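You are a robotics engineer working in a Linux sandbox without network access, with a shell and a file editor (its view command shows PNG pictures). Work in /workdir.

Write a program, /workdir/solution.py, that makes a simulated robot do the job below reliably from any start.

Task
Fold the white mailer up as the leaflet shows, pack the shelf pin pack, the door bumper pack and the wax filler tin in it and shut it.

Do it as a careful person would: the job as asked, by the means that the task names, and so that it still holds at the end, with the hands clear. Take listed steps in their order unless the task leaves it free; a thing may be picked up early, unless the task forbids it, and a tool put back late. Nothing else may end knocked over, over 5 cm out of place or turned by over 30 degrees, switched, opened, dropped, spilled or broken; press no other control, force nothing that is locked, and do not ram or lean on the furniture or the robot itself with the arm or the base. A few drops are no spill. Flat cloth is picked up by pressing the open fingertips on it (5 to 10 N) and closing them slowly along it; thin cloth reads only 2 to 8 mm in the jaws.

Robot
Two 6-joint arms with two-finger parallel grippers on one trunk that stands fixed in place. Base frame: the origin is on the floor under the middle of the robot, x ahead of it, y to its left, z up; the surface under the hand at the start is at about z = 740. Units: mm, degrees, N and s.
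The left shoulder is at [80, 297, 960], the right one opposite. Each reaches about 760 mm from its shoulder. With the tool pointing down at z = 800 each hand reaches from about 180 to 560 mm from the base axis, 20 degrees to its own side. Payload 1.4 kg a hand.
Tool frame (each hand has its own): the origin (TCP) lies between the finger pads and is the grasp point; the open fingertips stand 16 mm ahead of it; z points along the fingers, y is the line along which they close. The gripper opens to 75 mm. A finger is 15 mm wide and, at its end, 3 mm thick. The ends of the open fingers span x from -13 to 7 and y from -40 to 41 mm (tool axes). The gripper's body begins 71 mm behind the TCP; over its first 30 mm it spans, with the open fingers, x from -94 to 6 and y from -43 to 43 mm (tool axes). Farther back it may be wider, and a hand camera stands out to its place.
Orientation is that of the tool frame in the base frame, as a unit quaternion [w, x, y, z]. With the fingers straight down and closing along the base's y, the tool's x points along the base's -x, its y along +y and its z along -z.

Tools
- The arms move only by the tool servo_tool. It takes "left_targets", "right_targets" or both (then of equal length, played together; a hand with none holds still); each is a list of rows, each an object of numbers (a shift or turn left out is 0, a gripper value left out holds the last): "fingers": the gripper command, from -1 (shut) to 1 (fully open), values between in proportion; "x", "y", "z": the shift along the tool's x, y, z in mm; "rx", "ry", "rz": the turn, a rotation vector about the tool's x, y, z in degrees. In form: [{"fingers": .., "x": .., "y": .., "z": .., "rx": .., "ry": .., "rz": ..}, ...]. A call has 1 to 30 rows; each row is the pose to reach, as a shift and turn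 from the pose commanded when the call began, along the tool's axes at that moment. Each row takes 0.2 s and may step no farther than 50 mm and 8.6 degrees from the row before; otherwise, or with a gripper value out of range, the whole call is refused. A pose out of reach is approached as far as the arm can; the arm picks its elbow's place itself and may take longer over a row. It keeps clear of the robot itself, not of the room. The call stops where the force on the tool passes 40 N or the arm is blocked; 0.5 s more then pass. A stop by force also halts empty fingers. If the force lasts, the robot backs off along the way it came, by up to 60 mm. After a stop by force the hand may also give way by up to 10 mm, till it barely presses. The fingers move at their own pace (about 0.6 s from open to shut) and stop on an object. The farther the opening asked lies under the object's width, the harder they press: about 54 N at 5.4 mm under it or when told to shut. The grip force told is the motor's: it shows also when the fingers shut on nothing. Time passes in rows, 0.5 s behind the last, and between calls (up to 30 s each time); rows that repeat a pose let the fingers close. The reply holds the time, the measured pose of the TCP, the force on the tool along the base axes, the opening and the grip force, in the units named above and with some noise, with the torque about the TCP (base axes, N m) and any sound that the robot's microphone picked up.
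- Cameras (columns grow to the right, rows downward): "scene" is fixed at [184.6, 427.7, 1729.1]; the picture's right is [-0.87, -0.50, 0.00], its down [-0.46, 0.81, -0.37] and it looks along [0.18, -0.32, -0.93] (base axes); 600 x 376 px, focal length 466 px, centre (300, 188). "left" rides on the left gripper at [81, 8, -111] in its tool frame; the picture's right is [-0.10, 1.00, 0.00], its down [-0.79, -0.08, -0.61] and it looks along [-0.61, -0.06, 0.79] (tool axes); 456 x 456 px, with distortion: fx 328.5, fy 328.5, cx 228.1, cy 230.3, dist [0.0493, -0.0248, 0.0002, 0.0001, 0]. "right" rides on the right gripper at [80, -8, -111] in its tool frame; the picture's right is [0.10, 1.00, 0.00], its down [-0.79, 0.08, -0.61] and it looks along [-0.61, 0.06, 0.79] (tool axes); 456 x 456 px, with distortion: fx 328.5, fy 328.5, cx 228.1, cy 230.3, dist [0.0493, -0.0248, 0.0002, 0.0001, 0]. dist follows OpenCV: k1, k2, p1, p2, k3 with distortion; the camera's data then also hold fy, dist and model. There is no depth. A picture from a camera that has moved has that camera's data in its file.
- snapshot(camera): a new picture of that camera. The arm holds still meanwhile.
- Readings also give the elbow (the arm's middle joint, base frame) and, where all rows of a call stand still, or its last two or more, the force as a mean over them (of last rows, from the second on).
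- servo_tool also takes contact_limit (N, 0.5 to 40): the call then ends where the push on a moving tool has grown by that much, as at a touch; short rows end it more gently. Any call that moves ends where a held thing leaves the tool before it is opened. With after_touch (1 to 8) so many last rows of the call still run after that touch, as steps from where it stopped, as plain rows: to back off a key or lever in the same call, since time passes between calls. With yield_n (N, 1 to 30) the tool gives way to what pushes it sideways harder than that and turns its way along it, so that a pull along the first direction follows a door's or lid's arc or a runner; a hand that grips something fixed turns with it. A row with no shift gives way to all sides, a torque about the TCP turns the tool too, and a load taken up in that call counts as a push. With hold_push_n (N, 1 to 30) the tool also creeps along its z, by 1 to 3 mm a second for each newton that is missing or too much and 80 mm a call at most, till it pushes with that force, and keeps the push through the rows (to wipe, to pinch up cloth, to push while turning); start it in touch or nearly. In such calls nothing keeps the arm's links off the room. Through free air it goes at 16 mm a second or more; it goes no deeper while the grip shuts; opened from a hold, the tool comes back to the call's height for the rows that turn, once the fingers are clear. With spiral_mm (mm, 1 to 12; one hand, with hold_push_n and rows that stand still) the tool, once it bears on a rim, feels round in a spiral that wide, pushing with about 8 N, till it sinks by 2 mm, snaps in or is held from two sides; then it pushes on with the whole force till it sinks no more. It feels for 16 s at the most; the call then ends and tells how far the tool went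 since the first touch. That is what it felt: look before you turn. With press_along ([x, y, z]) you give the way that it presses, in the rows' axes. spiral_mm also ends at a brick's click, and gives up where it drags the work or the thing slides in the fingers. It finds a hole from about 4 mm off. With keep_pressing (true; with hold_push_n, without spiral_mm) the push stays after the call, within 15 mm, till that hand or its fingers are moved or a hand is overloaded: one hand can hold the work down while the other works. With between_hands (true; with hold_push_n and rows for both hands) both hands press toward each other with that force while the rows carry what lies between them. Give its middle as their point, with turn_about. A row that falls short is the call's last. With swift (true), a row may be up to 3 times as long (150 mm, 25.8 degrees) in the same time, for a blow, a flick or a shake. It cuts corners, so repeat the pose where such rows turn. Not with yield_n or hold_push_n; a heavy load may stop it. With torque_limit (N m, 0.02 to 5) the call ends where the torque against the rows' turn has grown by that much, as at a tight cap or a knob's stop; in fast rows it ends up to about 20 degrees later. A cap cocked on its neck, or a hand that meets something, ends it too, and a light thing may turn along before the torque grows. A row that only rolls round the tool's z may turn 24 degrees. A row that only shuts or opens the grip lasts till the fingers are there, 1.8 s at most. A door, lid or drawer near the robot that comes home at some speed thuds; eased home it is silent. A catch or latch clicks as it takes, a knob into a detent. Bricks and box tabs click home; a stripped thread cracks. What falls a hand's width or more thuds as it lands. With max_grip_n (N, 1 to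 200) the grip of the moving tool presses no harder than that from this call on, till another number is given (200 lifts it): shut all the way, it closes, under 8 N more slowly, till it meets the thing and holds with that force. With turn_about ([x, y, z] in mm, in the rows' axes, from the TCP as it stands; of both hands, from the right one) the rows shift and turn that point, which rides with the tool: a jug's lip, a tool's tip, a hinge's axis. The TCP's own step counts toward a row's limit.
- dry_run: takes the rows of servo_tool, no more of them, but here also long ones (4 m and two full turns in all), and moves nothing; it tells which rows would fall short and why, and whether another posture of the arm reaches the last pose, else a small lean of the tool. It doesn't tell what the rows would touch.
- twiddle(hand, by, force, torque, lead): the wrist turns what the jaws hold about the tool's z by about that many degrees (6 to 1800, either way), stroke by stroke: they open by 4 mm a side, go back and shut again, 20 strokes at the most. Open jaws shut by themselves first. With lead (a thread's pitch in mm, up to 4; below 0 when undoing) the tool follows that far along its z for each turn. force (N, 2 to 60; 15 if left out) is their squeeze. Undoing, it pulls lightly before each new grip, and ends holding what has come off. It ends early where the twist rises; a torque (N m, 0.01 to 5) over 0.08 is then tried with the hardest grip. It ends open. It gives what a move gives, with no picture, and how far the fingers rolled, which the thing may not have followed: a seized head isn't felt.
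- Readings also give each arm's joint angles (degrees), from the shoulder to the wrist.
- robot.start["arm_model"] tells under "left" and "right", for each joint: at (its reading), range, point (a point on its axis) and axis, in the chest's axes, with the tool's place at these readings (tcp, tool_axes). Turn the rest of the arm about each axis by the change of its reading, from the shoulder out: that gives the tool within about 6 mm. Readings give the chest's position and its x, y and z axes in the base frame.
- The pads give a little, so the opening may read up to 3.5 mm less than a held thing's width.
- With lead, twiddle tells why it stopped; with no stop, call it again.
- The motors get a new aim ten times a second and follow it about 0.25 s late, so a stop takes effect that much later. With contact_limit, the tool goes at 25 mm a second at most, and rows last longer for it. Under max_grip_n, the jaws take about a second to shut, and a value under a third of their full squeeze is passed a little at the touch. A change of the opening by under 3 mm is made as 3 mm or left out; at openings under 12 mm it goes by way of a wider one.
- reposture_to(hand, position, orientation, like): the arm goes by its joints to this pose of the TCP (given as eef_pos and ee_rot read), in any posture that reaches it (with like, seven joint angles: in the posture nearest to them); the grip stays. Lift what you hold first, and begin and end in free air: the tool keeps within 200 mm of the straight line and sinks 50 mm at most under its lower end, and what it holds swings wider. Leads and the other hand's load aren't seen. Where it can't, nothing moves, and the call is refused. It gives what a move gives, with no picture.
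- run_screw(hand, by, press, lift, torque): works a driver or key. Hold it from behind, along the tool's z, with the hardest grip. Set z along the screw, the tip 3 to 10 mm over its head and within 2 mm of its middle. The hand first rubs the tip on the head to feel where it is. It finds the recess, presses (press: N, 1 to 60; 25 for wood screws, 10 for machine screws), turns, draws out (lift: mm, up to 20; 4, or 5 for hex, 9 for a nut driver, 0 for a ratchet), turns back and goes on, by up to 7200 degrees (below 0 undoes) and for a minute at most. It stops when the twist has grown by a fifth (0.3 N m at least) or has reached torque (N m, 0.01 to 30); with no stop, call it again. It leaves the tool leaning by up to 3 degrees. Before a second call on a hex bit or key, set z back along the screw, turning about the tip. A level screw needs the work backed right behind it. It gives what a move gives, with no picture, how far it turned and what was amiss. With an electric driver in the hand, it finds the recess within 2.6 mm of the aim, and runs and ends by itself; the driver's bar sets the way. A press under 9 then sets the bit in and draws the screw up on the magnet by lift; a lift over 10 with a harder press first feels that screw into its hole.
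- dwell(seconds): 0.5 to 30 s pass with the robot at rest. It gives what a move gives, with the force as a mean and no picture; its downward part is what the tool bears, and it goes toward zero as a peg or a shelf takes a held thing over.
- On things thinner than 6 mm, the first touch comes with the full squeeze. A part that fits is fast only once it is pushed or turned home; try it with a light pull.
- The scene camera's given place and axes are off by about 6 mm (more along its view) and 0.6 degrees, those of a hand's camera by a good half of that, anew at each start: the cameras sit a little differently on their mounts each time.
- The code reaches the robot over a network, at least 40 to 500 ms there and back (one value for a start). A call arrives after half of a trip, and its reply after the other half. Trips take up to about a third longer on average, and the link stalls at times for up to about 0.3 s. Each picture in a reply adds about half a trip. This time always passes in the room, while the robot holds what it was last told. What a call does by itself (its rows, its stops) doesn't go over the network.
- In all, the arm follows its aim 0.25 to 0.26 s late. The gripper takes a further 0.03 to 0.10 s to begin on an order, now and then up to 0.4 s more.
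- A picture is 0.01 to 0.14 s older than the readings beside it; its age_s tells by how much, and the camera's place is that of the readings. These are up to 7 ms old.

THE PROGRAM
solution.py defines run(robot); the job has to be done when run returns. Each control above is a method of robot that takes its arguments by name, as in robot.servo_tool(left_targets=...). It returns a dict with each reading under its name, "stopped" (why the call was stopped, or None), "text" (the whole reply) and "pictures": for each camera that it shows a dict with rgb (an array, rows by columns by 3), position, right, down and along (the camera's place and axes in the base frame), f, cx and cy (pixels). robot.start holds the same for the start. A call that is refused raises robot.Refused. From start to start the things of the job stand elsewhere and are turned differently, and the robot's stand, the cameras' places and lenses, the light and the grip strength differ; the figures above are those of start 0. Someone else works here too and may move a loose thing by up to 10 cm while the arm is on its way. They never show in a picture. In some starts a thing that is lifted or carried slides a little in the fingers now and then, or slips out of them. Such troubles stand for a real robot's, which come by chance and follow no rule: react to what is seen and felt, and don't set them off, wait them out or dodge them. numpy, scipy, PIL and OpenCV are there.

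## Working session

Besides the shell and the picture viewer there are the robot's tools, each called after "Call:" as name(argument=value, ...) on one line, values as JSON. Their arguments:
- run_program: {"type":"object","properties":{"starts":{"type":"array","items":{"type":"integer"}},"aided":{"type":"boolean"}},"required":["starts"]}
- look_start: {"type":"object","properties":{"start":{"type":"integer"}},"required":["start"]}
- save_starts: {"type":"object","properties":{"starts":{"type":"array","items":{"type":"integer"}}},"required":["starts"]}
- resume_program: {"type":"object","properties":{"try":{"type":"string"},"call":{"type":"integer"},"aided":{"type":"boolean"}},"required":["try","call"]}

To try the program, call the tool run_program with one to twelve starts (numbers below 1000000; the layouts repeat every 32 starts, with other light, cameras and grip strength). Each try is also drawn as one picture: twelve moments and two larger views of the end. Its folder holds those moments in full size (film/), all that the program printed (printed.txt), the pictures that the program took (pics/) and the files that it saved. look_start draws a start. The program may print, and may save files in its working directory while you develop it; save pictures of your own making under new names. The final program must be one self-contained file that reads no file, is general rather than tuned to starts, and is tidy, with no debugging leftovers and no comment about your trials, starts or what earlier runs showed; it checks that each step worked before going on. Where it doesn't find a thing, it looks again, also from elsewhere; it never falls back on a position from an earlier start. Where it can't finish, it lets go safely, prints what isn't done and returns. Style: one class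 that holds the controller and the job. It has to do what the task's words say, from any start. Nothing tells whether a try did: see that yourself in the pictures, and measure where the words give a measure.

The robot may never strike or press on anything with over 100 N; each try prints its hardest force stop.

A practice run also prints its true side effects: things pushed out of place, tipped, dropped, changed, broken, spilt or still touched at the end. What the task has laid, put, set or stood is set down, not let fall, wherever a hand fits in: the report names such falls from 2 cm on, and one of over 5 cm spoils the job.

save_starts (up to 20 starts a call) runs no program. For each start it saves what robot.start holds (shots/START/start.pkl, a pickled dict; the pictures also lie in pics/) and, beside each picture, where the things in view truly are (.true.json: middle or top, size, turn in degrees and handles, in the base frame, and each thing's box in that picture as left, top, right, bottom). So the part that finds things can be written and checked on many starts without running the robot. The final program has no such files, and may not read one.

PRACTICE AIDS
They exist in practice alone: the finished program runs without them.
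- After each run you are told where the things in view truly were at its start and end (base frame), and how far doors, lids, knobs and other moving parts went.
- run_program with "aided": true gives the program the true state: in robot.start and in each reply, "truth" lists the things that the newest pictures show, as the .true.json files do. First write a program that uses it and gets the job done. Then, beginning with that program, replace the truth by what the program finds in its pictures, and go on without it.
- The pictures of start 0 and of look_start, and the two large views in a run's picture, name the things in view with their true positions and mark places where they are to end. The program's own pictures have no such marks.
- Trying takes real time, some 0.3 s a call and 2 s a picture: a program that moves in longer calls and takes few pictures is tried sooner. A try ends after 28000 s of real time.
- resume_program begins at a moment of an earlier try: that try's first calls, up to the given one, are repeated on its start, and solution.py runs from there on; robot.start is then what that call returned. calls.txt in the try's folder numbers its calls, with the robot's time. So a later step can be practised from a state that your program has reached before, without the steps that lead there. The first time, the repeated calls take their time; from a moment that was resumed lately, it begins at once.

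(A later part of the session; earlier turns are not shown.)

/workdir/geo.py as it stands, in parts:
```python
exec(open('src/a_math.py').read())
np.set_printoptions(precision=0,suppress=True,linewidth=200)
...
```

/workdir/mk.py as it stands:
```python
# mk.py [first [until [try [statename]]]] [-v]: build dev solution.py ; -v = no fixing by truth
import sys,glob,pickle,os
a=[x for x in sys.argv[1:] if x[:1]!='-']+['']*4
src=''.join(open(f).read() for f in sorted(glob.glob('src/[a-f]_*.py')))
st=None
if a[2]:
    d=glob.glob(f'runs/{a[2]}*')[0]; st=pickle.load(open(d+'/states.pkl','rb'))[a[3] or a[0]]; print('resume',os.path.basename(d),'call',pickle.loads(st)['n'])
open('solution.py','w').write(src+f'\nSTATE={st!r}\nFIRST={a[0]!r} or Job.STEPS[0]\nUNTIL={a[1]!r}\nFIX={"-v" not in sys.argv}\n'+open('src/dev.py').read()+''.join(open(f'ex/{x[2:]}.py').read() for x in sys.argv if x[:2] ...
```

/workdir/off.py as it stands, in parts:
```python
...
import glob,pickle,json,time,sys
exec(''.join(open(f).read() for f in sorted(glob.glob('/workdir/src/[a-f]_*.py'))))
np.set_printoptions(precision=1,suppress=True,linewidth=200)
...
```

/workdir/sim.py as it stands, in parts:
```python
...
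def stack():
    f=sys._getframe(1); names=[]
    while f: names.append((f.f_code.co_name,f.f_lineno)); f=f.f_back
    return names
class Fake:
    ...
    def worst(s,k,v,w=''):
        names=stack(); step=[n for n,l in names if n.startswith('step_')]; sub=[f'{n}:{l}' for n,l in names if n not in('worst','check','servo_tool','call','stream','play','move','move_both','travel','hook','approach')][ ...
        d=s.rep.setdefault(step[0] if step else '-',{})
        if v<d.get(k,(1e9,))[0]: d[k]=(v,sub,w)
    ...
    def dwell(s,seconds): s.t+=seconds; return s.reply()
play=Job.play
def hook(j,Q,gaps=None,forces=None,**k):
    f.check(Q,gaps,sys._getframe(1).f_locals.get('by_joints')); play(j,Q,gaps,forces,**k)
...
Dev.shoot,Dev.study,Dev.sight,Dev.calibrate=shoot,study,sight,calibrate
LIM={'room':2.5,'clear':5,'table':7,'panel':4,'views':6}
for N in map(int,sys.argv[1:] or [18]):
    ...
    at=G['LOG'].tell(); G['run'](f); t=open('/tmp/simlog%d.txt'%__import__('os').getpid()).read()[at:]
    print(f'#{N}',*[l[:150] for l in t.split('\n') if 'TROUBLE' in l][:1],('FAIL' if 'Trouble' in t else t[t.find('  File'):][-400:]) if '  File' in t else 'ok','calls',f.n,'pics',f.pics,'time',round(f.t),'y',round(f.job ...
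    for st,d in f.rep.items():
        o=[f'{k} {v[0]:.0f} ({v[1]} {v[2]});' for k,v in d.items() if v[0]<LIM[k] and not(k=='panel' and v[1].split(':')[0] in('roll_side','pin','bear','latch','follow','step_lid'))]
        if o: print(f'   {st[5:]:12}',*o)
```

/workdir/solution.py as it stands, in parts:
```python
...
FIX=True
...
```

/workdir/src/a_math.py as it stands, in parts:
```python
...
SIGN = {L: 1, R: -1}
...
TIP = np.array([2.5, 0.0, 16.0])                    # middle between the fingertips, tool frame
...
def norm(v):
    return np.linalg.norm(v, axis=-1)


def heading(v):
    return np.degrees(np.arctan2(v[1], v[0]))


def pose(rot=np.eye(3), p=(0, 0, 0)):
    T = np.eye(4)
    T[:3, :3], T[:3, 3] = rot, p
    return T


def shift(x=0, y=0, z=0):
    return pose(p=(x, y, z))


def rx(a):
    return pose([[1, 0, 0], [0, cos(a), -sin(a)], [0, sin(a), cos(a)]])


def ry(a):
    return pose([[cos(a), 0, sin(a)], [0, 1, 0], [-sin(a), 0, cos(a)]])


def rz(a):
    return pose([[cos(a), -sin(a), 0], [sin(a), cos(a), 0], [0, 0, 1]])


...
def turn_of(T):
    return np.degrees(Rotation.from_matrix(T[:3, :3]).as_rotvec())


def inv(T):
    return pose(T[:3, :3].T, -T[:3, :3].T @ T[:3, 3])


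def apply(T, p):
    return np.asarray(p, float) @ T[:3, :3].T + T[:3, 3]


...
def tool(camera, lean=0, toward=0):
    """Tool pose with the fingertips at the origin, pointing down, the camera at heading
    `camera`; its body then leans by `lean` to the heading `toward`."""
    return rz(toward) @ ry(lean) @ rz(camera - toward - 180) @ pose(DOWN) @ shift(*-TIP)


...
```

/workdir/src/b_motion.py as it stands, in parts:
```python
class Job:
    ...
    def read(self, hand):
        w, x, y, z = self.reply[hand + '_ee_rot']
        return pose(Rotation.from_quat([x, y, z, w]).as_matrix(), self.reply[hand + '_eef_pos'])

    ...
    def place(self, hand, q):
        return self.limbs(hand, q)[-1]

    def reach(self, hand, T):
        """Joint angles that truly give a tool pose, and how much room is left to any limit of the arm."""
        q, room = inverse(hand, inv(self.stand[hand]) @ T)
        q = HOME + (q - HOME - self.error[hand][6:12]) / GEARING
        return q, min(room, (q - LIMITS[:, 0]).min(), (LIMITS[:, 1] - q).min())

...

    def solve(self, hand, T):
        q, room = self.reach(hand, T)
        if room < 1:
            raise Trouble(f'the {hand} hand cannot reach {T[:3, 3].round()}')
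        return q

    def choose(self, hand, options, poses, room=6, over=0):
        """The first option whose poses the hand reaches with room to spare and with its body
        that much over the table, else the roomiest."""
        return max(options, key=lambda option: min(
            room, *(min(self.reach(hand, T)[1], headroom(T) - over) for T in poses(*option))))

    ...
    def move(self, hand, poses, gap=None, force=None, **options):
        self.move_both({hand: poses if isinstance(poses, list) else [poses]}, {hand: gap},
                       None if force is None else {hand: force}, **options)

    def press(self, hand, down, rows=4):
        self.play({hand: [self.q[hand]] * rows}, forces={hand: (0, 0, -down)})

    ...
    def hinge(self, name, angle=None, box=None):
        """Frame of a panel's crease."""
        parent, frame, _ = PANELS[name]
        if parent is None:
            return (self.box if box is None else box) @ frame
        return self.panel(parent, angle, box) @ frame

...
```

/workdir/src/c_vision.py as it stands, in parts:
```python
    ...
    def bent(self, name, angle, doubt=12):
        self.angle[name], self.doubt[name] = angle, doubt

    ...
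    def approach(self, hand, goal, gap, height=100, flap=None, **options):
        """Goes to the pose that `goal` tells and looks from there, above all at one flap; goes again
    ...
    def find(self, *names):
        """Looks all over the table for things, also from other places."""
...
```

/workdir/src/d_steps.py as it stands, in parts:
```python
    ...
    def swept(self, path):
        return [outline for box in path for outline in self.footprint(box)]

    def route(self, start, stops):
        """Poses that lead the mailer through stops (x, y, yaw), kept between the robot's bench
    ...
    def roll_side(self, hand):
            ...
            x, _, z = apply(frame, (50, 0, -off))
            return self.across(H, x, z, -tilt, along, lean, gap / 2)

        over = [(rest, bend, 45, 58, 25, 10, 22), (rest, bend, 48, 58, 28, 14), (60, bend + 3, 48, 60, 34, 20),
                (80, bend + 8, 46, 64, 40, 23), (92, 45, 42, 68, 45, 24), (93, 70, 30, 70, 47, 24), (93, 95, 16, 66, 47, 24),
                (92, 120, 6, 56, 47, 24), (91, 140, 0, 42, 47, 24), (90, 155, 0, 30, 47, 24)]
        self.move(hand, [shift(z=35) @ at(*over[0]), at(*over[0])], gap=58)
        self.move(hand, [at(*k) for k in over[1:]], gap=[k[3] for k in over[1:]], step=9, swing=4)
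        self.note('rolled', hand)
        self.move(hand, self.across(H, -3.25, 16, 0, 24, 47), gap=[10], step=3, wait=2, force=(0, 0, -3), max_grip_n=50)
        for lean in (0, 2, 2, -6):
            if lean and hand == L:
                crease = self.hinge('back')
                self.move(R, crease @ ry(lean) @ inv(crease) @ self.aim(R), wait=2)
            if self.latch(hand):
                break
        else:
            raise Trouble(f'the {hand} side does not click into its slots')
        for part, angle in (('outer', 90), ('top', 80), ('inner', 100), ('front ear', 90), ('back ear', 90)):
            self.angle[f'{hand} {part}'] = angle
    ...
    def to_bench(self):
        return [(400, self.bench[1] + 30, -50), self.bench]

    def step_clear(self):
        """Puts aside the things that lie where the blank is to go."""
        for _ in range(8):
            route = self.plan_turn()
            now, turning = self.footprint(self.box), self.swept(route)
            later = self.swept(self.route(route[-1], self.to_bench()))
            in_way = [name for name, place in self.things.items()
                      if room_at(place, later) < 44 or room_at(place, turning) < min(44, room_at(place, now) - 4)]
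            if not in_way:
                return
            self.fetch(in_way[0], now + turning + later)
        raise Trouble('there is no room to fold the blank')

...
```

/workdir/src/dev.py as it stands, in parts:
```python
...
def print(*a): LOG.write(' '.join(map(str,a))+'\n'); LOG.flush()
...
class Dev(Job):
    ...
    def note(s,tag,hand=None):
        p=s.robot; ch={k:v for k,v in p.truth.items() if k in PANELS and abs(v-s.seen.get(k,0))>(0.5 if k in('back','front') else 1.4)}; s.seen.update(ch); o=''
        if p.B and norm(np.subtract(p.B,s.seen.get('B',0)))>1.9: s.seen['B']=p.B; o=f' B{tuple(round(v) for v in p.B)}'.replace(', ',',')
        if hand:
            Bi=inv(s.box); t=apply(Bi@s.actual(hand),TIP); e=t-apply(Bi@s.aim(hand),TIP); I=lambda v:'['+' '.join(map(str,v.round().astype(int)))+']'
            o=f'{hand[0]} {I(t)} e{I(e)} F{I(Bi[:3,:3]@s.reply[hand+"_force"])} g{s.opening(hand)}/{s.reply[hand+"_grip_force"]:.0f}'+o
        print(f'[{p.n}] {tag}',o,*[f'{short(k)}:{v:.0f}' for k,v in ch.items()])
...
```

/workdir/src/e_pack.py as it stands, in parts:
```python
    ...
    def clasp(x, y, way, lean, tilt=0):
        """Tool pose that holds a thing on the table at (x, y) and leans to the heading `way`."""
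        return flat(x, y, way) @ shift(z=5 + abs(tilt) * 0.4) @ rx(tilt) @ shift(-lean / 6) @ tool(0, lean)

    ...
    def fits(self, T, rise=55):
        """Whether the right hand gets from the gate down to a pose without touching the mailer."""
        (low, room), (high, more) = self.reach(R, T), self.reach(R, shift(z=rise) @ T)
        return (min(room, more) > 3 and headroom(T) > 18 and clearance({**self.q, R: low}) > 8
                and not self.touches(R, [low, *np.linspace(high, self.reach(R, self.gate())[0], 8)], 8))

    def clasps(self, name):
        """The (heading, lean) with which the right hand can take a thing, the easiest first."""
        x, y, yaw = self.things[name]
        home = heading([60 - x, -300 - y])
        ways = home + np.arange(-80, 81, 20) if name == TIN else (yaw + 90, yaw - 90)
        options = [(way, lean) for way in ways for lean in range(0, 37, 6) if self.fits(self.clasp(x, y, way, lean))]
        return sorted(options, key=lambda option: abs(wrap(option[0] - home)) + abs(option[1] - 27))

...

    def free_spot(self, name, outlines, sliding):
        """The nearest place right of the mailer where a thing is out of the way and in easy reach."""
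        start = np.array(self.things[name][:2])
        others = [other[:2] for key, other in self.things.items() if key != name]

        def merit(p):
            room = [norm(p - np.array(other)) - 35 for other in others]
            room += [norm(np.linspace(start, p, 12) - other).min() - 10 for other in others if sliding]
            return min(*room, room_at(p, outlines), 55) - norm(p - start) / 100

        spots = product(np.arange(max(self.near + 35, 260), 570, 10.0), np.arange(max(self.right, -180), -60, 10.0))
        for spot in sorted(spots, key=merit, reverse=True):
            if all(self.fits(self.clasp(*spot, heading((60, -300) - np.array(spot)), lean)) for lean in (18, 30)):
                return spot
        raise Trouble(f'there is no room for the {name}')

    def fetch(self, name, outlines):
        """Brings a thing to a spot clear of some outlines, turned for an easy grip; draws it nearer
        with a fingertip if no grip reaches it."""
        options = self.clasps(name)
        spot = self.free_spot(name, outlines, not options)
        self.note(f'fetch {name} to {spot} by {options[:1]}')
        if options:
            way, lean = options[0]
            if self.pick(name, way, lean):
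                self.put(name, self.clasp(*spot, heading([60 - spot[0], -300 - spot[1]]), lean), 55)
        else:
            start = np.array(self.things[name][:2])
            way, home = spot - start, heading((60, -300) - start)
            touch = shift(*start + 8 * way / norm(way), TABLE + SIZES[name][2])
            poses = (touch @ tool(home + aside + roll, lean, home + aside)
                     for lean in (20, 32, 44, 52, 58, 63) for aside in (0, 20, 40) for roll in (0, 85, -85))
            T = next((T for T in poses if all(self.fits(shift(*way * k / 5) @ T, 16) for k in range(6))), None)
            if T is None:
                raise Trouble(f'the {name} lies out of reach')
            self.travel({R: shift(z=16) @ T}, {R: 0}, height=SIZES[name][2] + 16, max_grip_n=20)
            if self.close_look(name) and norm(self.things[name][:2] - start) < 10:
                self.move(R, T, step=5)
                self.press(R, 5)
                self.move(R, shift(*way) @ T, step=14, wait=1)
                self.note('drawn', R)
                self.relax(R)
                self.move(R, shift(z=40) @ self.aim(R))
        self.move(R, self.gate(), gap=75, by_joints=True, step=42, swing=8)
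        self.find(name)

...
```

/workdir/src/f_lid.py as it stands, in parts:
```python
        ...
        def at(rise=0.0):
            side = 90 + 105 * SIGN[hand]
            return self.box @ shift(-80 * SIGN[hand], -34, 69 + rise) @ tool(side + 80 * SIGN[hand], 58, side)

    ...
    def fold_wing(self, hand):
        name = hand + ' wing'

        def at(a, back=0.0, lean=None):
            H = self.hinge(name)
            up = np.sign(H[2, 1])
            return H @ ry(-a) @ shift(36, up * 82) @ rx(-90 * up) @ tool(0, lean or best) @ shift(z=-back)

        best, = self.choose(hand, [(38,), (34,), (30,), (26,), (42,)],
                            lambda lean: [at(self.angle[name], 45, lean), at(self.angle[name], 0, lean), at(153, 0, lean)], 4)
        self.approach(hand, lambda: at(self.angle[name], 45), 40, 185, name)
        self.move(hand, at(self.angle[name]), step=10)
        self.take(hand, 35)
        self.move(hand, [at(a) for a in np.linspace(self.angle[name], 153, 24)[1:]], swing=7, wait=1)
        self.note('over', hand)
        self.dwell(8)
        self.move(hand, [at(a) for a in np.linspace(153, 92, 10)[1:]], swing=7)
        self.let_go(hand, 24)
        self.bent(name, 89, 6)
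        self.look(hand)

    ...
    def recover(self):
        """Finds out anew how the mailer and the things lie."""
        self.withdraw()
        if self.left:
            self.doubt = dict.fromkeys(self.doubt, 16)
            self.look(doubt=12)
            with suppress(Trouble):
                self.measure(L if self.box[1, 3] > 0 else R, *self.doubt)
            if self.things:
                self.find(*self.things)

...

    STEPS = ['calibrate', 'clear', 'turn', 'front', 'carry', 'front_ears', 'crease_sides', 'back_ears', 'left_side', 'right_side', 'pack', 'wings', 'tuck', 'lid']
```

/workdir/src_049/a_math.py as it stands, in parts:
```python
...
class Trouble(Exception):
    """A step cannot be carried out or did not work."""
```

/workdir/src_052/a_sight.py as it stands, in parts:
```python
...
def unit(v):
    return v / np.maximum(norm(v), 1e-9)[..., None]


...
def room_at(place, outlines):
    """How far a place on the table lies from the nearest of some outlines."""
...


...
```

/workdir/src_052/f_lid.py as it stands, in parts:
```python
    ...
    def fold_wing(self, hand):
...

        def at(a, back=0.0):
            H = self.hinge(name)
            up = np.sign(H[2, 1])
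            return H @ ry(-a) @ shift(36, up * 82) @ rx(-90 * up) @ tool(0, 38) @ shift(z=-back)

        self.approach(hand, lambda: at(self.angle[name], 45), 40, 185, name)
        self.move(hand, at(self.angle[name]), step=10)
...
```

```bash
cd /workdir && cat > /tmp/ed.py <<'EOF'
A,B,C,D,E,F,V=['/workdir/src/'+x for x in('a_math.py','b_motion.py','c_vision.py','d_steps.py','e_pack.py','f_lid.py','dev.py')]
def sub(f,a,b):
    s=open(f).read(); assert s.count(a)==1,(f,s.count(a),a); open(f,'w').write(s.replace(a,b))
def cut(f,a,b,new):
    s=open(f).read(); assert s.count(a)==1,(f,a); i=s.index(a); k=s.index(b,i) if b else len(s); open(f,'w').write(s[:i]+new+s[k:])
EOF
cp /tmp/ed.py ed.py; python3 - <<'EOF'
from ed import *
cut(B,"    def solve(self","    def choose(",'''    def solve(self, hand, T):
        """Joint angles for a tool pose. At the edge of the reach the tool leans a little about its fingertips."""
        tip = apply(T, TIP)
        pivot = shift(*tip) @ rz(heading(tip[:2] - (60, 300 * SIGN[hand])))
        for lean in sorted(range(-14, 15), key=abs):
            q, room = self.reach(hand, pivot @ ry(lean) @ inv(pivot) @ T)
            if room >= 1:
                return q
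        raise Trouble(f'the {hand} hand cannot reach {tip.round()}')

''')
cut(F,"        def at(a, back=0.0, lean=None):","        self.approach(hand, lambda: at(self.angle[name], 45)",'''        def at(a, back=0.0):
            H = self.hinge(name)
            up = np.sign(H[2, 1])
            return H @ ry(-a) @ shift(36, up * 82) @ rx(-90 * up) @ tool(0, 38) @ shift(z=-back)

''')
cut(E,"    def free_spot(","        if options:",'''    def free_spot(self, name, outlines, lean):
        """The nearest place right of the mailer where a thing is out of the way and in easy reach. It
        is set down there with the hand at some lean or, with none, slid there."""
        start, shoulder = np.array(self.things[name][:2]), np.array([60, -300])
        others = [other[:2] for key, other in self.things.items() if key != name]

        def merit(p):
            room = [norm(p - np.array(other)) - 35 for other in others]
            room += [norm(np.linspace(start, p, 12) - other).min() - 10 for other in others if lean is None]
            return min(*room, room_at(p, outlines), 55) - norm(p - start) / 100 - max(0, norm(p - shoulder) - 470) / 6

        spots = product(np.arange(max(self.near + 35, 260), 570, 10.0), np.arange(max(self.right, -180), -30, 10.0))
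        for spot in sorted(spots, key=merit, reverse=True):
            if all(self.fits(self.clasp(*spot, heading(shoulder - spot), k)) for k in (24, 30, lean or 24)):
                return spot
        raise Trouble(f'there is no room for the {name}')

    def fetch(self, name, outlines):
        """Brings a thing to a spot clear of some outlines, turned for an easy grip; draws it nearer
        with a fingertip if no grip reaches it."""
        options = self.clasps(name)
        spot = self.free_spot(name, outlines, max(options[0][1], 12) if options else None)
        self.note(f'fetch {name} to {spot} by {options[:1]}')
''')
sub(E,"self.clasp(*spot, heading([60 - spot[0], -300 - spot[1]]), lean), 55)","self.clasp(*spot, heading([60 - spot[0], -300 - spot[1]]), max(lean, 12)), 55)")
s=open('/workdir/sim.py').read()
s=s.replace("in('roll_side','pin','bear','latch','follow','step_lid'))]","in('roll_side','pin','bear','latch','follow','step_lid','carry'))]").replace("'room':2.5,'clear':5","'room':0,'lean':-3.5,'clear':3")
s=s.replace("play=Job.play\n","""play=Job.play; solve=Job.solve
def solve2(j,h,T):
    q=solve(j,h,T); names=[n for n,l in stack()]
    if 'travel' not in names: f.worst('lean',-norm(turn_of(inv(T)@j.place(h,q))))
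    return q
Job.solve=solve2
""").replace("'hook','approach')","'hook','approach','solve2','between','<listcomp>')")
s=s.replace("'calls',f.n,'pics',f.pics,'time',round(f.t),","round(f.t),")
open('/workdir/sim.py','w').write(s)
EOF
cat > simall.sh <<'EOF'
#!/bin/bash
cd /workdir; a=${1:-32}; python3 sim.py $(seq $a $((a+15))) > /tmp/s1 & python3 sim.py $(seq $((a+16)) $((a+31))) > /tmp/s2; wait; cat /tmp/s1 /tmp/s2 | cut -c1-${2:-200} | tr -d "'"
EOF
chmod +x simall.sh; python3 mk.py && ./simall.sh
```

```text
#32 ok 906 y 205 fetch [(door, 286, -60), (wax, 426, -80), (wax, 366, -80)]
#33 ok 854 y 170 fetch [(shel, 480, -83)]
#34 ok 871 y 170 fetch [(shel, 531, -38), (shel, 381, -78)]
#35 ok 852 y 205 fetch [(door, 340, -50)]
   calibrate    views 5 (calibrate:79 );
#36   [302] TROUBLE the door bumper pack lies out of reach @ fetch:1498 pack:1515 step_pack:1540 FAIL 689 y 205 fetch [(shel, 468, -70), (shel, 328, -50), (door, 328, -50), (door, 328, -50), (
#37 ok 874 y 205 fetch [(shel, 380, -78)]
#38 ok 884 y 205 fetch [(shel, 400, -80), (wax, 300, -70), (door, 390, -80)]
   calibrate    views 5 (calibrate:79 );
#39 ok 849 y 205 fetch [(door, 480, -86)]
#40 ok 835 y 196 fetch []
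#41 ok 868 y 170 fetch [(door, 496, -130)]
   wings        lean -4 (fold_wing:1569 ); panel -1 (fold_wing:1569 r tuck body);
#42 ok 844 y 170 fetch []
#43 ok 838 y 171 fetch []
   wings        panel -1 (fold_wing:1572 l tuck body);
#44 ok 849 y 204 fetch [(door, 482, -94)]
#45 ok 868 y 170 fetch [(door, 494, -137), (wax, 494, -127)]
#46 ok 915 y 205 fetch [(wax, 466, -80), (door, 556, -80), (wax, 376, -80)]
#47 ok 878 y 205 fetch [(door, 478, -91)]
   wings        lean -5 (fold_wing:1569 );
   lid          lean -4 (step_lid:1629 );
#48 ok 840 y 203 fetch []
#49 ok 894 y 171 fetch [(door, 370, -54)]
   wings        lean -4 (fold_wing:1569 ); panel -1 (fold_wing:1569 r tuck body);
#50 ok 856 y 170 fetch []
#51 ok 873 y 170 fetch [(shel, 530, -50), (shel, 480, -90)]
#52 ok 838 y 170 fetch []
#53 ok 874 y 205 fetch [(shel, 368, -80), (door, 388, -80)]
#54 ok 899 y 205 fetch [(shel, 492, -80), (wax, 392, -80)]
   wings        clear 1 (pin:1554 );
#55 ok 839 y 170 fetch []
   calibrate    views 5 (calibrate:79 );
#56 ok 852 y 170 fetch []
#57 ok 860 y 170 fetch [(door, 501, -139)]
#58 ok 883 y 205 fetch [(shel, 369, -52)]
#59 ok 868 y 205 fetch [(shel, 490, -80), (door, 490, -80)]
#60 ok 854 y 170 fetch [(door, 513, -180)]
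   wings        panel -1 (fold_wing:1572 l tuck body);
#61 ok 918 y 205 fetch [(door, 467, -70), (wax, 357, -80), (shel, 557, -80), (door, 487, -80)]
   front_ears   clear -0 (twist_in:1159 );
   wings        panel -1 (fold_wing:1572 l tuck body);
#62 ok 842 y 170 fetch []
#63 ok 853 y 205 fetch []
   calibrate    views 5 (calibrate:79 );
```

```bash
cd /workdir && python3 - <<'EOF'
from ed import *
sub(D,"""            later = self.swept(self.route(route[-1], self.to_bench()))
""","""            behind = np.float32([(520, -30), (900, -30), (900, 300), (520, 300)])       # the raised lid will bar this
            later = self.swept(self.route(route[-1], self.to_bench())) + [behind]
""")
sub(E,"""                self.press(R, 5)
                self.move(R, shift(*way) @ T, step=14, wait=1)
""","""                self.press(R, 6)
                self.move(R, shift(*way) @ T, force=(*3.8 * unit(way), -6), step=12, wait=1)
""")
sub(D,"""        self.note('rolled', hand)
""","""        self.note('rolled', hand)
        for part, angle in (('outer', 50), ('top', 30), ('inner', 75)):        # where they spring to if let go
            self.bent(f'{hand} {part}', angle)
""")
sub(F,"dict.fromkeys(self.doubt, 16)","dict.fromkeys(self.doubt, 20)")
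EOF
cat > sumlog.py <<'EOF'
# sumlog.py RUN [step...] : summary of all starts of a run; with steps: the full lines of those steps
import sys,glob,re
run=sys.argv[1]; want=sys.argv[2:]
for f in sorted(glob.glob(f'runs/{run}*/log.txt'),key=lambda f:int(re.search(r'start(\d+)',f)[1])):
    t=open(f).read(); parts=re.split(r'^== (\w+) ',t,flags=re.M); S=dict(zip(parts[1::2],parts[2::2]))
    print('#'+re.search(r'start(\d+)',f)[1],'->',parts[-2],parts[-1].split('\n')[0],'CRASH '+t[t.find('  File'):][-200:].replace('\n',' ') if '  File' in t and 'Trouble(' not in t else '')
    if want:
        for w in want: print(re.sub(r'stopped in row \d+ ','',S.get(w,'')).rstrip())
        continue
    o=[]; n=lambda s,p:len(re.findall(p,S.get(s,'')))
    rest=lambda s,k:'/'.join(re.findall(r'look (?:pinch_up|stand_up|twist_in|fold_wing|raise_back|step_tuck|step_lid) [^\n]*? '+k+r'=(-?\d+)',S.get(s,'')))
    for s,k in(('front','front'),('front_ears','rfe'),('front_ears','lfe'),('crease_sides','ri'),('crease_sides','li'),('back_ears','rbe'),('back_ears','lbe'),('wings','rw'),('wings','lw'),('tuck','tuck'),('lid','lid')):
        if s in S: o.append(k+' '+rest(s,k))
    for s in('left_side','right_side'):
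        if s in S: o.append(s[0].upper()+':'+''.join('|' if 'shut' in l else 'j' if 'jaws' in l else '*' if 'click' in l else '.' for l in S[s].split('\n') if re.search(r'\] (shut|jaws|\d\d [lr] )|click,|!! +click',l)))
    print('  fetch',n('clear','fetch'),n('pack','fetch'),'drag',n('turn','look drag')//2,'carry',n('carry','gripped'),'; '.join(o))
    for s in S:
        for l in S[s].split('\n'):
            if re.search('TROUBLE|FIX|LOST|NONE|thud',l): print('   ',s,re.sub(r'\s+',' ',l)[:150])
    it=re.findall(r'items (.*)',t)
    if it: print('   ',re.sub(r'\.|(?<=\[) +','',re.sub(r'\s+',' ',it[-1])))
EOF
python3 mk.py && python3 sim.py 36 45 61 46 | cut -c1-200
```

```text
#36 ok 904 y 205 fetch [('shel', 468, -70), ('door', 558, -80), ('shel', 328, -50)]
#45 ok 869 y 170 fetch [('door', 494, -137), ('wax', 494, -127)]
#61 ok 917 y 205 fetch [('shel', 467, -70), ('door', 547, -80), ('wax', 357, -80), ('shel', 487, -80)]
   front_ears   clear -0 (twist_in:1159 );
   wings        panel -1 (fold_wing:1575 l tuck body);
#46 ok 923 y 205 fetch [('door', 546, -80), ('wax', 456, -70), ('wax', 366, -80)]
```

Call:
run_program(starts=[64,65,66,68,71,72,74,77,84,85,88,93], aided=true)

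```text
start 64: the program ran to its end; ended at 793 s after 491 calls; force stops 1, the hardest at 40 N; side effects: wj mailer right side is still touched; wj mailer left side is still touched; wj mailer left inner is still touched; picture: runs/053_start64/film.png
truly, at the start (base frame, mm): white mailer middle [386.0, 249.0, 741.0], turned -96.0 degrees; shelf pin pack middle [338.0, -136.0, 749.0], turned 88.0 degrees; white mailer inside top [390.0, 249.0, 743.0], turned -96.0 degrees; door bumper pack middle [306.0, 1.0, 748.0], turned -98.0 degrees; wax filler tin middle [428.0, -44.0, 749.0], turned 5.0 degrees; white mailer front wall middle [293.0, 259.0, 741.0], turned to 0.0 degrees (shut 90.0, open 0.0); white mailer right front ear middle [281.0, 142.0, 741.0], turned to -0.0 degrees (shut 90.0, open 0.0); black liner middle [400.0, -185.0, 747.0], turned 0.0 degrees; white mailer left front ear middle [306.0, 376.0, 741.0], turned to -0.0 degrees (shut 90.0, open 0.0); white mailer right inner wall middle [365.0, 53.0, 741.0], turned to 0.0 degrees (shut 90.0, open 0.0); white mailer right outer wall middle [373.0, 124.0, 741.0], turned to 0.0 degrees (shut 90.0, open 0.0); white mailer left outer wall middle [399.0, 375.0, 741.0], turned to 0.0 degrees (shut 90.0, open 0.0); black liner middle [400.0, -230.0, 747.0], turned 0.0 degrees; white mailer right wall top middle [369.0, 88.0, 741.0], turned to 0.0 degrees (shut 90.0, open 0.0); white mailer back wall middle [479.0, 240.0, 741.0], turned to -0.0 degrees (shut 90.0, open 0.0); white mailer left wall top middle [402.0, 410.0, 741.0], turned to 0.0 degrees (shut 90.0, open 0.0)
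truly, at the end (base frame, mm): white mailer middle [417.0, 225.0, 741.0], turned -93.0 degrees; shelf pin pack middle [338.0, -136.0, 749.0], turned 88.0 degrees; white mailer inside top [421.0, 225.0, 743.0], turned -93.0 degrees; door bumper pack middle [295.0, -66.0, 748.0], turned -46.0 degrees; white mailer left back ear middle [458.0, 313.0, 774.0], turned to 89.6 degrees (shut 90.0, open 0.0); white mailer left inner wall middle [422.0, 312.0, 776.0], turned to 101.2 degrees (shut 90.0, open 0.0); white mailer left wall top middle [422.0, 315.0, 807.0], turned to 79.1 degrees (shut 90.0, open 0.0); white mailer right outer wall middle [411.0, 99.0, 741.0], turned to -0.0 degrees (shut 90.0, open 0.0); white mailer left outer wall middle [422.0, 318.0, 774.0], turned to 89.8 degrees (shut 90.0, open 0.0); white mailer right wall top middle [409.0, 63.0, 741.0], turned to 0.1 degrees (shut 90.0, open 0.0); white mailer right front ear middle [378.0, 137.0, 773.0], turned to 89.4 degrees (shut 90.0, open 0.0); white mailer right inner wall middle [407.0, 31.0, 756.0], turned to 26.9 degrees (shut 90.0, open 0.0); white mailer left front ear middle [388.0, 317.0, 773.0], turned to 89.6 degrees (shut 90.0, open 0.0); white mailer right back ear middle [448.0, 132.0, 774.0], turned to 87.7 degrees (shut 90.0, open 0.0); white mailer left lid wing middle [492.0, 327.0, 867.0], turned to 0.6 degrees (shut 90.0, open 0.0); white mailer back wall middle [480.0, 222.0, 774.0], turned to 86.9 degrees (shut 90.0, open 0.0)
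truly, parts that move: white mailer front wall turns from 90 (shut) to 0 (open) degrees: 0 at the start, 0 to 151.4 on the way, 89.2 at the end; white mailer right front ear turns from 90 (shut) to 0 (open) degrees: -0 at the start, -40.2 to 153.4 on the way, 89.4 at the end; white mailer left front ear turns from 90 (shut) to 0 (open) degrees: -0 at the start, -40.2 to 154.1 on the way, 89.6 at the end; white mailer right inner wall turns from 90 (shut) to 0 (open) degrees: 0 at the start, 0 to 54.2 on the way, 26.9 at the end; white mailer right outer wall turns from 90 (shut) to 0 (open) degrees: 0 at the start, -2.1 to 1.2 on the way, -0 at the end; white mailer left outer wall turns from 90 (shut) to 0 (open) degrees: 0 at the start, -0.1 to 90.5 on the way, 89.8 at the end; white mailer right wall top turns from 90 (shut) to 0 (open) degrees: 0 at the start, -0.3 to 1.3 on the way, 0.1 at the end; white mailer back wall turns from 90 (shut) to 0 (open) degrees: -0 at the start, -0.4 to 91.2 on the way, 86.9 at the end

start 65: the program ran to its end; ended at 133 s after 96 calls; force stops 0; side effects: none; picture: runs/053_start65/film.png
truly, at the start (base frame, mm): white mailer middle [377.0, 117.0, 741.0], turned -64.0 degrees; shelf pin pack middle [639.0, -49.0, 749.0], turned -152.0 degrees; white mailer inside top [381.0, 118.0, 743.0], turned -64.0 degrees; door bumper pack middle [555.0, -133.0, 748.0], turned 21.0 degrees; wax filler tin middle [351.0, -133.0, 749.0], turned 63.0 degrees; white mailer right front ear middle [346.0, -30.0, 741.0], turned to -0.0 degrees (shut 90.0, open 0.0); white mailer front wall middle [293.0, 75.0, 741.0], turned to 0.0 degrees (shut 90.0, open 0.0); white mailer left front ear middle [243.0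, 181.0, 741.0], turned to -0.0 degrees (shut 90.0, open 0.0); white mailer left outer wall middle [322.0, 230.0, 741.0], turned to 0.0 degrees (shut 90.0, open 0.0); white mailer left wall top middle [306.0, 262.0, 741.0], turned to 0.0 degrees (shut 90.0, open 0.0); white mailer right inner wall middle [464.0, -61.0, 741.0], turned to 0.0 degrees (shut 90.0, open 0.0); white mailer right wall top middle [448.0, -29.0, 741.0], turned to 0.0 degrees (shut 90.0, open 0.0); black liner middle [450.0, -235.0, 747.0], turned 0.0 degrees; white mailer right outer wall middle [433.0, 3.0, 741.0], turned to 0.0 degrees (shut 90.0, open 0.0); white mailer back wall middle [462.0, 158.0, 741.0], turned to -0.0 degrees (shut 90.0, open 0.0); white mailer left inner wall middle [291.0, 294.0, 741.0], turned to 0.0 degrees (shut 90.0, open 0.0)
truly, at the end (base frame, mm): white mailer middle [377.0, 117.0, 741.0], turned -64.0 degrees; shelf pin pack middle [639.0, -49.0, 749.0], turned -152.0 degrees; white mailer inside top [381.0, 118.0, 743.0], turned -64.0 degrees; door bumper pack middle [555.0, -133.0, 748.0], turned 21.0 degrees; wax filler tin middle [351.0, -133.0, 749.0], turned 63.0 degrees; white mailer left front ear middle [243.0, 181.0, 741.0], turned to -0.0 degrees (shut 90.0, open 0.0); white mailer front wall middle [293.0, 75.0, 741.0], turned to 0.0 degrees (shut 90.0, open 0.0); white mailer left outer wall middle [322.0, 230.0, 741.0], turned to 0.0 degrees (shut 90.0, open 0.0); white mailer left wall top middle [306.0, 262.0, 741.0], turned to 0.0 degrees (shut 90.0, open 0.0); white mailer left inner wall middle [291.0, 294.0, 741.0], turned to 0.0 degrees (shut 90.0, open 0.0); white mailer left back ear middle [409.0, 263.0, 741.0], turned to 0.0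 degrees (shut 90.0, open 0.0); white mailer right front ear middle [346.0, -30.0, 741.0], turned to -0.0 degrees (shut 90.0, open 0.0); white mailer left lid wing middle [499.0, 294.0, 741.0], turned to 0.0 degrees (shut 90.0, open 0.0); white mailer back wall middle [462.0, 158.0, 741.0], turned to -0.0 degrees (shut 90.0, open 0.0); white mailer right outer wall middle [433.0, 3.0, 741.0], turned to 0.0 degrees (shut 90.0, open 0.0); white mailer right wall top middle [448.0, -29.0, 741.0], turned to 0.0 degrees (shut 90.0, open 0.0)
truly, parts that move: white mailer right front ear turns from 90 (shut) to 0 (open) degrees: -0 at the start, -0 to -0 on the way, -0 at the end; white mailer front wall turns from 90 (shut) to 0 (open) degrees: 0 at the start, 0 to 0 on the way, 0 at the end; white mailer left front ear turns from 90 (shut) to 0 (open) degrees: -0 at the start, -0 to -0 on the way, -0 at the end; white mailer left outer wall turns from 90 (shut) to 0 (open) degrees: 0 at the start, 0 to 0 on the way, 0 at the end; white mailer left wall top turns from 90 (shut) to 0 (open) degrees: 0 at the start, 0 to 0 on the way, 0 at the end; white mailer right inner wall turns from 90 (shut) to 0 (open) degrees: 0 at the start, 0 to 0 on the way, 0 at the end; white mailer right wall top turns from 90 (shut) to 0 (open) degrees: 0 at the start, 0 to 0 on the way, 0 at the end; white mailer right outer wall turns from 90 (shut) to 0 (open) degrees: 0 at the start, 0 to 0 on the way, 0 at the end

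start 66: the program ran to its end; ended at 694 s after 424 calls; force stops 1, the hardest at 40 N; side effects: wj mailer right side is still touched; wj mailer left side is still touched; wj mailer left inner is still touched; picture: runs/053_start66/film.png
truly, at the start (base frame, mm): white mailer middle [385.0, 131.0, 741.0], turned -88.0 degrees; shelf pin pack middle [647.0, -148.0, 749.0], turned -142.0 degrees; white mailer inside top [389.0, 132.0, 743.0], turned -88.0 degrees; door bumper pack middle [521.0, -132.0, 748.0], turned -54.0 degrees; wax filler tin middle [406.0, -170.0, 749.0], turned -44.0 degrees; white mailer front wall middle [291.0, 127.0, 741.0], turned to 0.0 degrees (shut 90.0, open 0.0); white mailer left front ear middle [287.0, 245.0, 741.0], turned to -0.0 degrees (shut 90.0, open 0.0); white mailer right inner wall middle [393.0, -66.0, 741.0], turned to 0.0 degrees (shut 90.0, open 0.0); white mailer right front ear middle [297.0, 10.0, 741.0], turned to -0.0 degrees (shut 90.0, open 0.0); white mailer left outer wall middle [379.0, 257.0, 741.0], turned to 0.0 degrees (shut 90.0, open 0.0); white mailer right wall top middle [391.0, -30.0, 741.0], turned to 0.0 degrees (shut 90.0, open 0.0); white mailer right outer wall middle [390.0, 5.0, 741.0], turned to 0.0 degrees (shut 90.0, open 0.0); white mailer left wall top middle [378.0, 293.0, 741.0], turned to 0.0 degrees (shut 90.0, open 0.0); black liner middle [450.0, -235.0, 747.0], turned 0.0 degrees; white mailer back wall middle [479.0, 135.0, 741.0], turned to -0.0 degrees (shut 90.0, open 0.0); white mailer left inner wall middle [376.0, 328.0, 741.0], turned to 0.0 degrees (shut 90.0, open 0.0)
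truly, at the end (base frame, mm): white mailer middle [419.0, 184.0, 741.0], turned -91.0 degrees; shelf pin pack middle [647.0, -148.0, 749.0], turned -142.0 degrees; white mailer inside top [423.0, 183.0, 743.0], turned -91.0 degrees; door bumper pack middle [521.0, -132.0, 748.0], turned -54.0 degrees; white mailer left back ear middle [456.0, 273.0, 774.0], turned to 89.5 degrees (shut 90.0, open 0.0); white mailer right outer wall middle [416.0, 58.0, 741.0], turned to -0.0 degrees (shut 90.0, open 0.0); white mailer left inner wall middle [420.0, 270.0, 776.0], turned to 100.0 degrees (shut 90.0, open 0.0); white mailer left wall top middle [421.0, 274.0, 807.0], turned to 80.3 degrees (shut 90.0, open 0.0); white mailer left outer wall middle [421.0, 277.0, 774.0], turned to 89.7 degrees (shut 90.0, open 0.0); white mailer right wall top middle [415.0, 22.0, 741.0], turned to 0.2 degrees (shut 90.0, open 0.0); white mailer right front ear middle [383.0, 93.0, 773.0], turned to 87.7 degrees (shut 90.0, open 0.0); white mailer right inner wall middle [415.0, -10.0, 756.0], turned to 26.6 degrees (shut 90.0, open 0.0); white mailer left front ear middle [386.0, 274.0, 773.0], turned to 89.6 degrees (shut 90.0, open 0.0); white mailer right back ear middle [452.0, 90.0, 774.0], turned to 84.8 degrees (shut 90.0, open 0.0); white mailer left lid wing middle [489.0, 288.0, 867.0], turned to 0.5 degrees (shut 90.0, open 0.0); white mailer back wall middle [482.0, 182.0, 774.0], turned to 87.5 degrees (shut 90.0, open 0.0)
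truly, parts that move: white mailer front wall turns from 90 (shut) to 0 (open) degrees: 0 at the start, 0 to 150.8 on the way, 89.3 at the end; white mailer left front ear turns from 90 (shut) to 0 (open) degrees: -0 at the start, -36.7 to 153.7 on the way, 89.6 at the end; white mailer right inner wall turns from 90 (shut) to 0 (open) degrees: 0 at the start, 0 to 54 on the way, 26.6 at the end; white mailer right front ear turns from 90 (shut) to 0 (open) degrees: -0 at the start, -36.7 to 153.9 on the way, 87.7 at the end; white mailer left outer wall turns from 90 (shut) to 0 (open) degrees: 0 at the start, -0.1 to 90.5 on the way, 89.7 at the end; white mailer right wall top turns from 90 (shut) to 0 (open) degrees: 0 at the start, -0.3 to 1.8 on the way, 0.2 at the end; white mailer right outer wall turns from 90 (shut) to 0 (open) degrees: 0 at the start, -2.5 to 0.7 on the way, -0 at the end; white mailer left wall top turns from 90 (shut) to 0 (open) degrees: 0 at the start, -0.4 to 80.7 on the way, 80.3 at the end

start 68: the program ran to its end; ended at 1020 s after 639 calls; force stops 0; side effects: none; picture: runs/053_start68/film.png
truly, at the start (base frame, mm): white mailer middle [451.0, 244.0, 741.0], turned -112.0 degrees; shelf pin pack middle [502.0, -16.0, 749.0], turned 177.0 degrees; white mailer inside top [454.0, 243.0, 743.0], turned -112.0 degrees; door bumper pack middle [634.0, -28.0, 748.0], turned -87.0 degrees; wax filler tin middle [381.0, -123.0, 749.0], turned 161.0 degrees; spin cap middle [370.0, -461.0, 755.0], turned 0.0 degrees; spin cap middle [370.0, -395.0, 755.0], turned 0.0 degrees; white mailer right front ear middle [321.0, 171.0, 741.0], turned to -0.0 degrees (shut 90.0, open 0.0); blue square tile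 middle [385.0, -300.0, 745.0], turned -90.0 degrees; white mailer right outer wall middle [403.0, 128.0, 741.0], turned to 0.0 degrees (shut 90.0, open 0.0); white mailer right wall top middle [390.0, 95.0, 741.0], turned to 0.0 degrees (shut 90.0, open 0.0); setting board middle [555.0, -495.0, 766.0], turned -90.0 degrees; white mailer right inner wall middle [376.0, 62.0, 741.0], turned to 0.0 degrees (shut 90.0, open 0.0); yellow square tile middle [463.0, -300.0, 745.0], turned -90.0 degrees; white mailer front wall middle [364.0, 280.0, 741.0], turned to 0.0 degrees (shut 90.0, open 0.0); teal oblong tile middle [395.0, -685.0, 745.0], turned 0.0 degrees
truly, at the end (base frame, mm): spin cap middle [370.0, -395.0, 755.0], turned 0.0 degrees; spin cap middle [370.0, -461.0, 755.0], turned 0.0 degrees; blue square tile middle [385.0, -300.0, 745.0], turned -90.0 degrees; yellow square tile middle [463.0, -300.0, 745.0], turned -90.0 degrees; white mailer left wall top middle [380.0, 132.0, 807.0], turned to 76.8 degrees (shut 90.0, open 0.0); white mailer left outer wall middle [380.0, 136.0, 774.0], turned to 89.7 degrees (shut 90.0, open 0.0); white mailer left lid wing middle [379.0, 125.0, 780.0], turned to 89.1 degrees (shut 90.0, open 0.0); black liner middle [500.0, -230.0, 747.0], turned 0.0 degrees; yellow square tile middle [541.0, -300.0, 745.0], turned -90.0 degrees; setting board middle [555.0, -495.0, 766.0], turned -90.0 degrees; teal oblong tile middle [395.0, -685.0, 745.0], turned 0.0 degrees; black liner middle [500.0, -185.0, 747.0], turned 0.0 degrees; white mailer right wall top middle [367.0, -48.0, 807.0], turned to 78.6 degrees (shut 90.0, open 0.0); white mailer front wall middle [311.0, 47.0, 774.0], turned to 89.3 degrees (shut 90.0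, open 0.0); white mailer tuck flap middle [314.0, 47.0, 773.0], turned to 88.5 degrees (shut 90.0, open 0.0); white mailer lid middle [374.0, 42.0, 804.0], turned to 91.1 degrees (shut 90.0, open 0.0)
truly, parts that move: white mailer right front ear turns from 90 (shut) to 0 (open) degrees: -0 at the start, -40.1 to 153.3 on the way, 89.6 at the end; white mailer right outer wall turns from 90 (shut) to 0 (open) degrees: 0 at the start, -3.3 to 90.5 on the way, 89.7 at the end; white mailer right wall top turns from 90 (shut) to 0 (open) degrees: 0 at the start, -0.3 to 80.2 on the way, 78.6 at the end; white mailer right inner wall turns from 90 (shut) to 0 (open) degrees: 0 at the start, 0 to 138.5 on the way, 100.7 at the end; white mailer front wall turns from 90 (shut) to 0 (open) degrees: 0 at the start, 0 to 151.5 on the way, 89.3 at the end; white mailer left front ear turns from 90 (shut) to 0 (open) degrees: -0 at the start, -40.1 to 154.1 on the way, 89.6 at the end; white mailer left outer wall turns from 90 (shut) to 0 (open) degrees: 0 at the start, -0.1 to 90.4 on the way, 89.7 at the end; white mailer left wall top turns from 90 (shut) to 0 (open) degrees: 0 at the start, -0.3 to 80.3 on the way, 76.8 at the end

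start 71: the program ran to its end; ended at 758 s after 485 calls; force stops 1, the hardest at 40 N; side effects: wj mailer right side is still touched; wj mailer left side is still touched; wj mailer left inner is still touched; picture: runs/053_start71/film.png
truly, at the start (base frame, mm): white mailer middle [521.0, 139.0, 741.0], turned 40.0 degrees; shelf pin pack middle [424.0, -130.0, 749.0], turned 85.0 degrees; white mailer inside top [518.0, 142.0, 743.0], turned 40.0 degrees; door bumper pack middle [589.0, -86.0, 748.0], turned -136.0 degrees; wax filler tin middle [267.0, -66.0, 749.0], turned 30.0 degrees; white mailer left back ear middle [371.0, 135.0, 741.0], turned to 0.0 degrees (shut 90.0, open 0.0); white mailer left lid wing middle [319.0, 215.0, 741.0], turned to 0.0 degrees (shut 90.0, open 0.0); white mailer left wall top middle [396.0, 36.0, 741.0], turned to 0.0 degrees (shut 90.0, open 0.0); white mailer left inner wall middle [369.0, 13.0, 741.0], turned to 0.0 degrees (shut 90.0, open 0.0); white mailer left outer wall middle [423.0, 58.0, 741.0], turned to 0.0 degrees (shut 90.0, open 0.0); white mailer back wall middle [461.0, 211.0, 741.0], turned to -0.0 degrees (shut 90.0, open 0.0); white mailer lid middle [402.0, 282.0, 741.0], turned to -0.0 degrees (shut 90.0, open 0.0); white mailer left front ear middle [489.0, -8.0, 741.0], turned to -0.0 degrees (shut 90.0, open 0.0); white mailer tuck flap middle [345.0, 351.0, 741.0], turned to -0.0 degrees (shut 90.0, open 0.0); black liner middle [450.0, -185.0, 747.0], turned 0.0 degrees; white mailer front wall middle [580.0, 66.0, 741.0], turned to 0.0 degrees (shut 90.0, open 0.0)
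truly, at the end (base frame, mm): white mailer middle [416.0, 235.0, 742.0], turned -90.0 degrees; shelf pin pack middle [424.0, -130.0, 749.0], turned 85.0 degrees; door bumper pack middle [589.0, -86.0, 748.0], turned -136.0 degrees; white mailer left back ear middle [452.0, 326.0, 774.0], turned to 89.6 degrees (shut 90.0, open 0.0); white mailer left inner wall middle [416.0, 322.0, 776.0], turned to 102.8 degrees (shut 90.0, open 0.0); white mailer left outer wall middle [416.0, 329.0, 774.0], turned to 89.8 degrees (shut 90.0, open 0.0); white mailer left wall top middle [416.0, 326.0, 807.0], turned to 77.4 degrees (shut 90.0, open 0.0); white mailer right outer wall middle [417.0, 109.0, 741.0], turned to -0.0 degrees (shut 90.0, open 0.0); white mailer right wall top middle [417.0, 74.0, 741.0], turned to 0.2 degrees (shut 90.0, open 0.0); white mailer right front ear middle [382.0, 144.0, 773.0], turned to 87.6 degrees (shut 90.0, open 0.0); white mailer right inner wall middle [417.0, 42.0, 756.0], turned to 25.9 degrees (shut 90.0, open 0.0); white mailer left front ear middle [381.0, 325.0, 773.0], turned to 89.6 degrees (shut 90.0, open 0.0); white mailer right back ear middle [452.0, 143.0, 774.0], turned to 84.9 degrees (shut 90.0, open 0.0); white mailer left lid wing middle [485.0, 342.0, 867.0], turned to 0.4 degrees (shut 90.0, open 0.0); white mailer back wall middle [480.0, 236.0, 774.0], turned to 86.5 degrees (shut 90.0, open 0.0); white mailer front wall middle [354.0, 235.0, 774.0], turned to 88.9 degrees (shut 90.0, open 0.0)
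truly, parts that move: white mailer left back ear turns from 90 (shut) to 0 (open) degrees: 0 at the start, 0 to 153.7 on the way, 89.6 at the end; white mailer left lid wing turns from 90 (shut) to 0 (open) degrees: 0 at the start, 0 to 0.4 on the way, 0.4 at the end; white mailer left wall top turns from 90 (shut) to 0 (open) degrees: 0 at the start, -0.3 to 80 on the way, 77.4 at the end; white mailer left inner wall turns from 90 (shut) to 0 (open) degrees: 0 at the start, 0 to 137.7 on the way, 102.8 at the end; white mailer left outer wall turns from 90 (shut) to 0 (open) degrees: 0 at the start, -0.2 to 90.5 on the way, 89.8 at the end; white mailer back wall turns from 90 (shut) to 0 (open) degrees: -0 at the start, -0.4 to 90.1 on the way, 86.5 at the end; white mailer lid turns from 90 (shut) to 0 (open) degrees: -0 at the start, -0.2 to 0.4 on the way, -0.2 at the end; white mailer left front ear turns from 90 (shut) to 0 (open) degrees: -0 at the start, -35.8 to 153.3 on the way, 89.6 at the end

start 72: the program ran to its end; ended at 1098 s after 595 calls; force stops 0; side effects: none; picture: runs/053_start72/film.png
truly, at the start (base frame, mm): white mailer middle [546.0, 96.0, 741.0], turned 24.0 degrees; shelf pin pack middle [578.0, -115.0, 749.0], turned 97.0 degrees; white mailer inside top [544.0, 100.0, 743.0], turned 24.0 degrees; door bumper pack middle [357.0, -129.0, 748.0], turned -51.0 degrees; wax filler tin middle [366.0, -211.0, 749.0], turned -95.0 degrees; white mailer left back ear middle [401.0, 134.0, 741.0], turned to 0.0 degrees (shut 90.0, open 0.0); white mailer left inner wall middle [365.0, 17.0, 741.0], turned to 0.0 degrees (shut 90.0, open 0.0); white mailer left wall top middle [398.0, 31.0, 741.0],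 turned to 0.0 degrees (shut 90.0, open 0.0); white mailer left lid wing middle [374.0, 225.0, 741.0], turned to 0.0 degrees (shut 90.0, open 0.0); white mailer left outer wall middle [431.0, 46.0, 741.0], turned to 0.0 degrees (shut 90.0, open 0.0); black liner middle [500.0, -285.0, 747.0], turned 0.0 degrees; white mailer back wall middle [508.0, 182.0, 741.0], turned to -0.0 degrees (shut 90.0, open 0.0); white mailer left front ear middle [475.0, -36.0, 741.0], turned to -0.0 degrees (shut 90.0, open 0.0); blue square tile middle [385.0, -400.0, 745.0], turned -90.0 degrees; black liner middle [500.0, -330.0, 747.0], turned 0.0 degrees; white mailer lid middle [471.0, 267.0, 741.0], turned to -0.0 degrees (shut 90.0, open 0.0)
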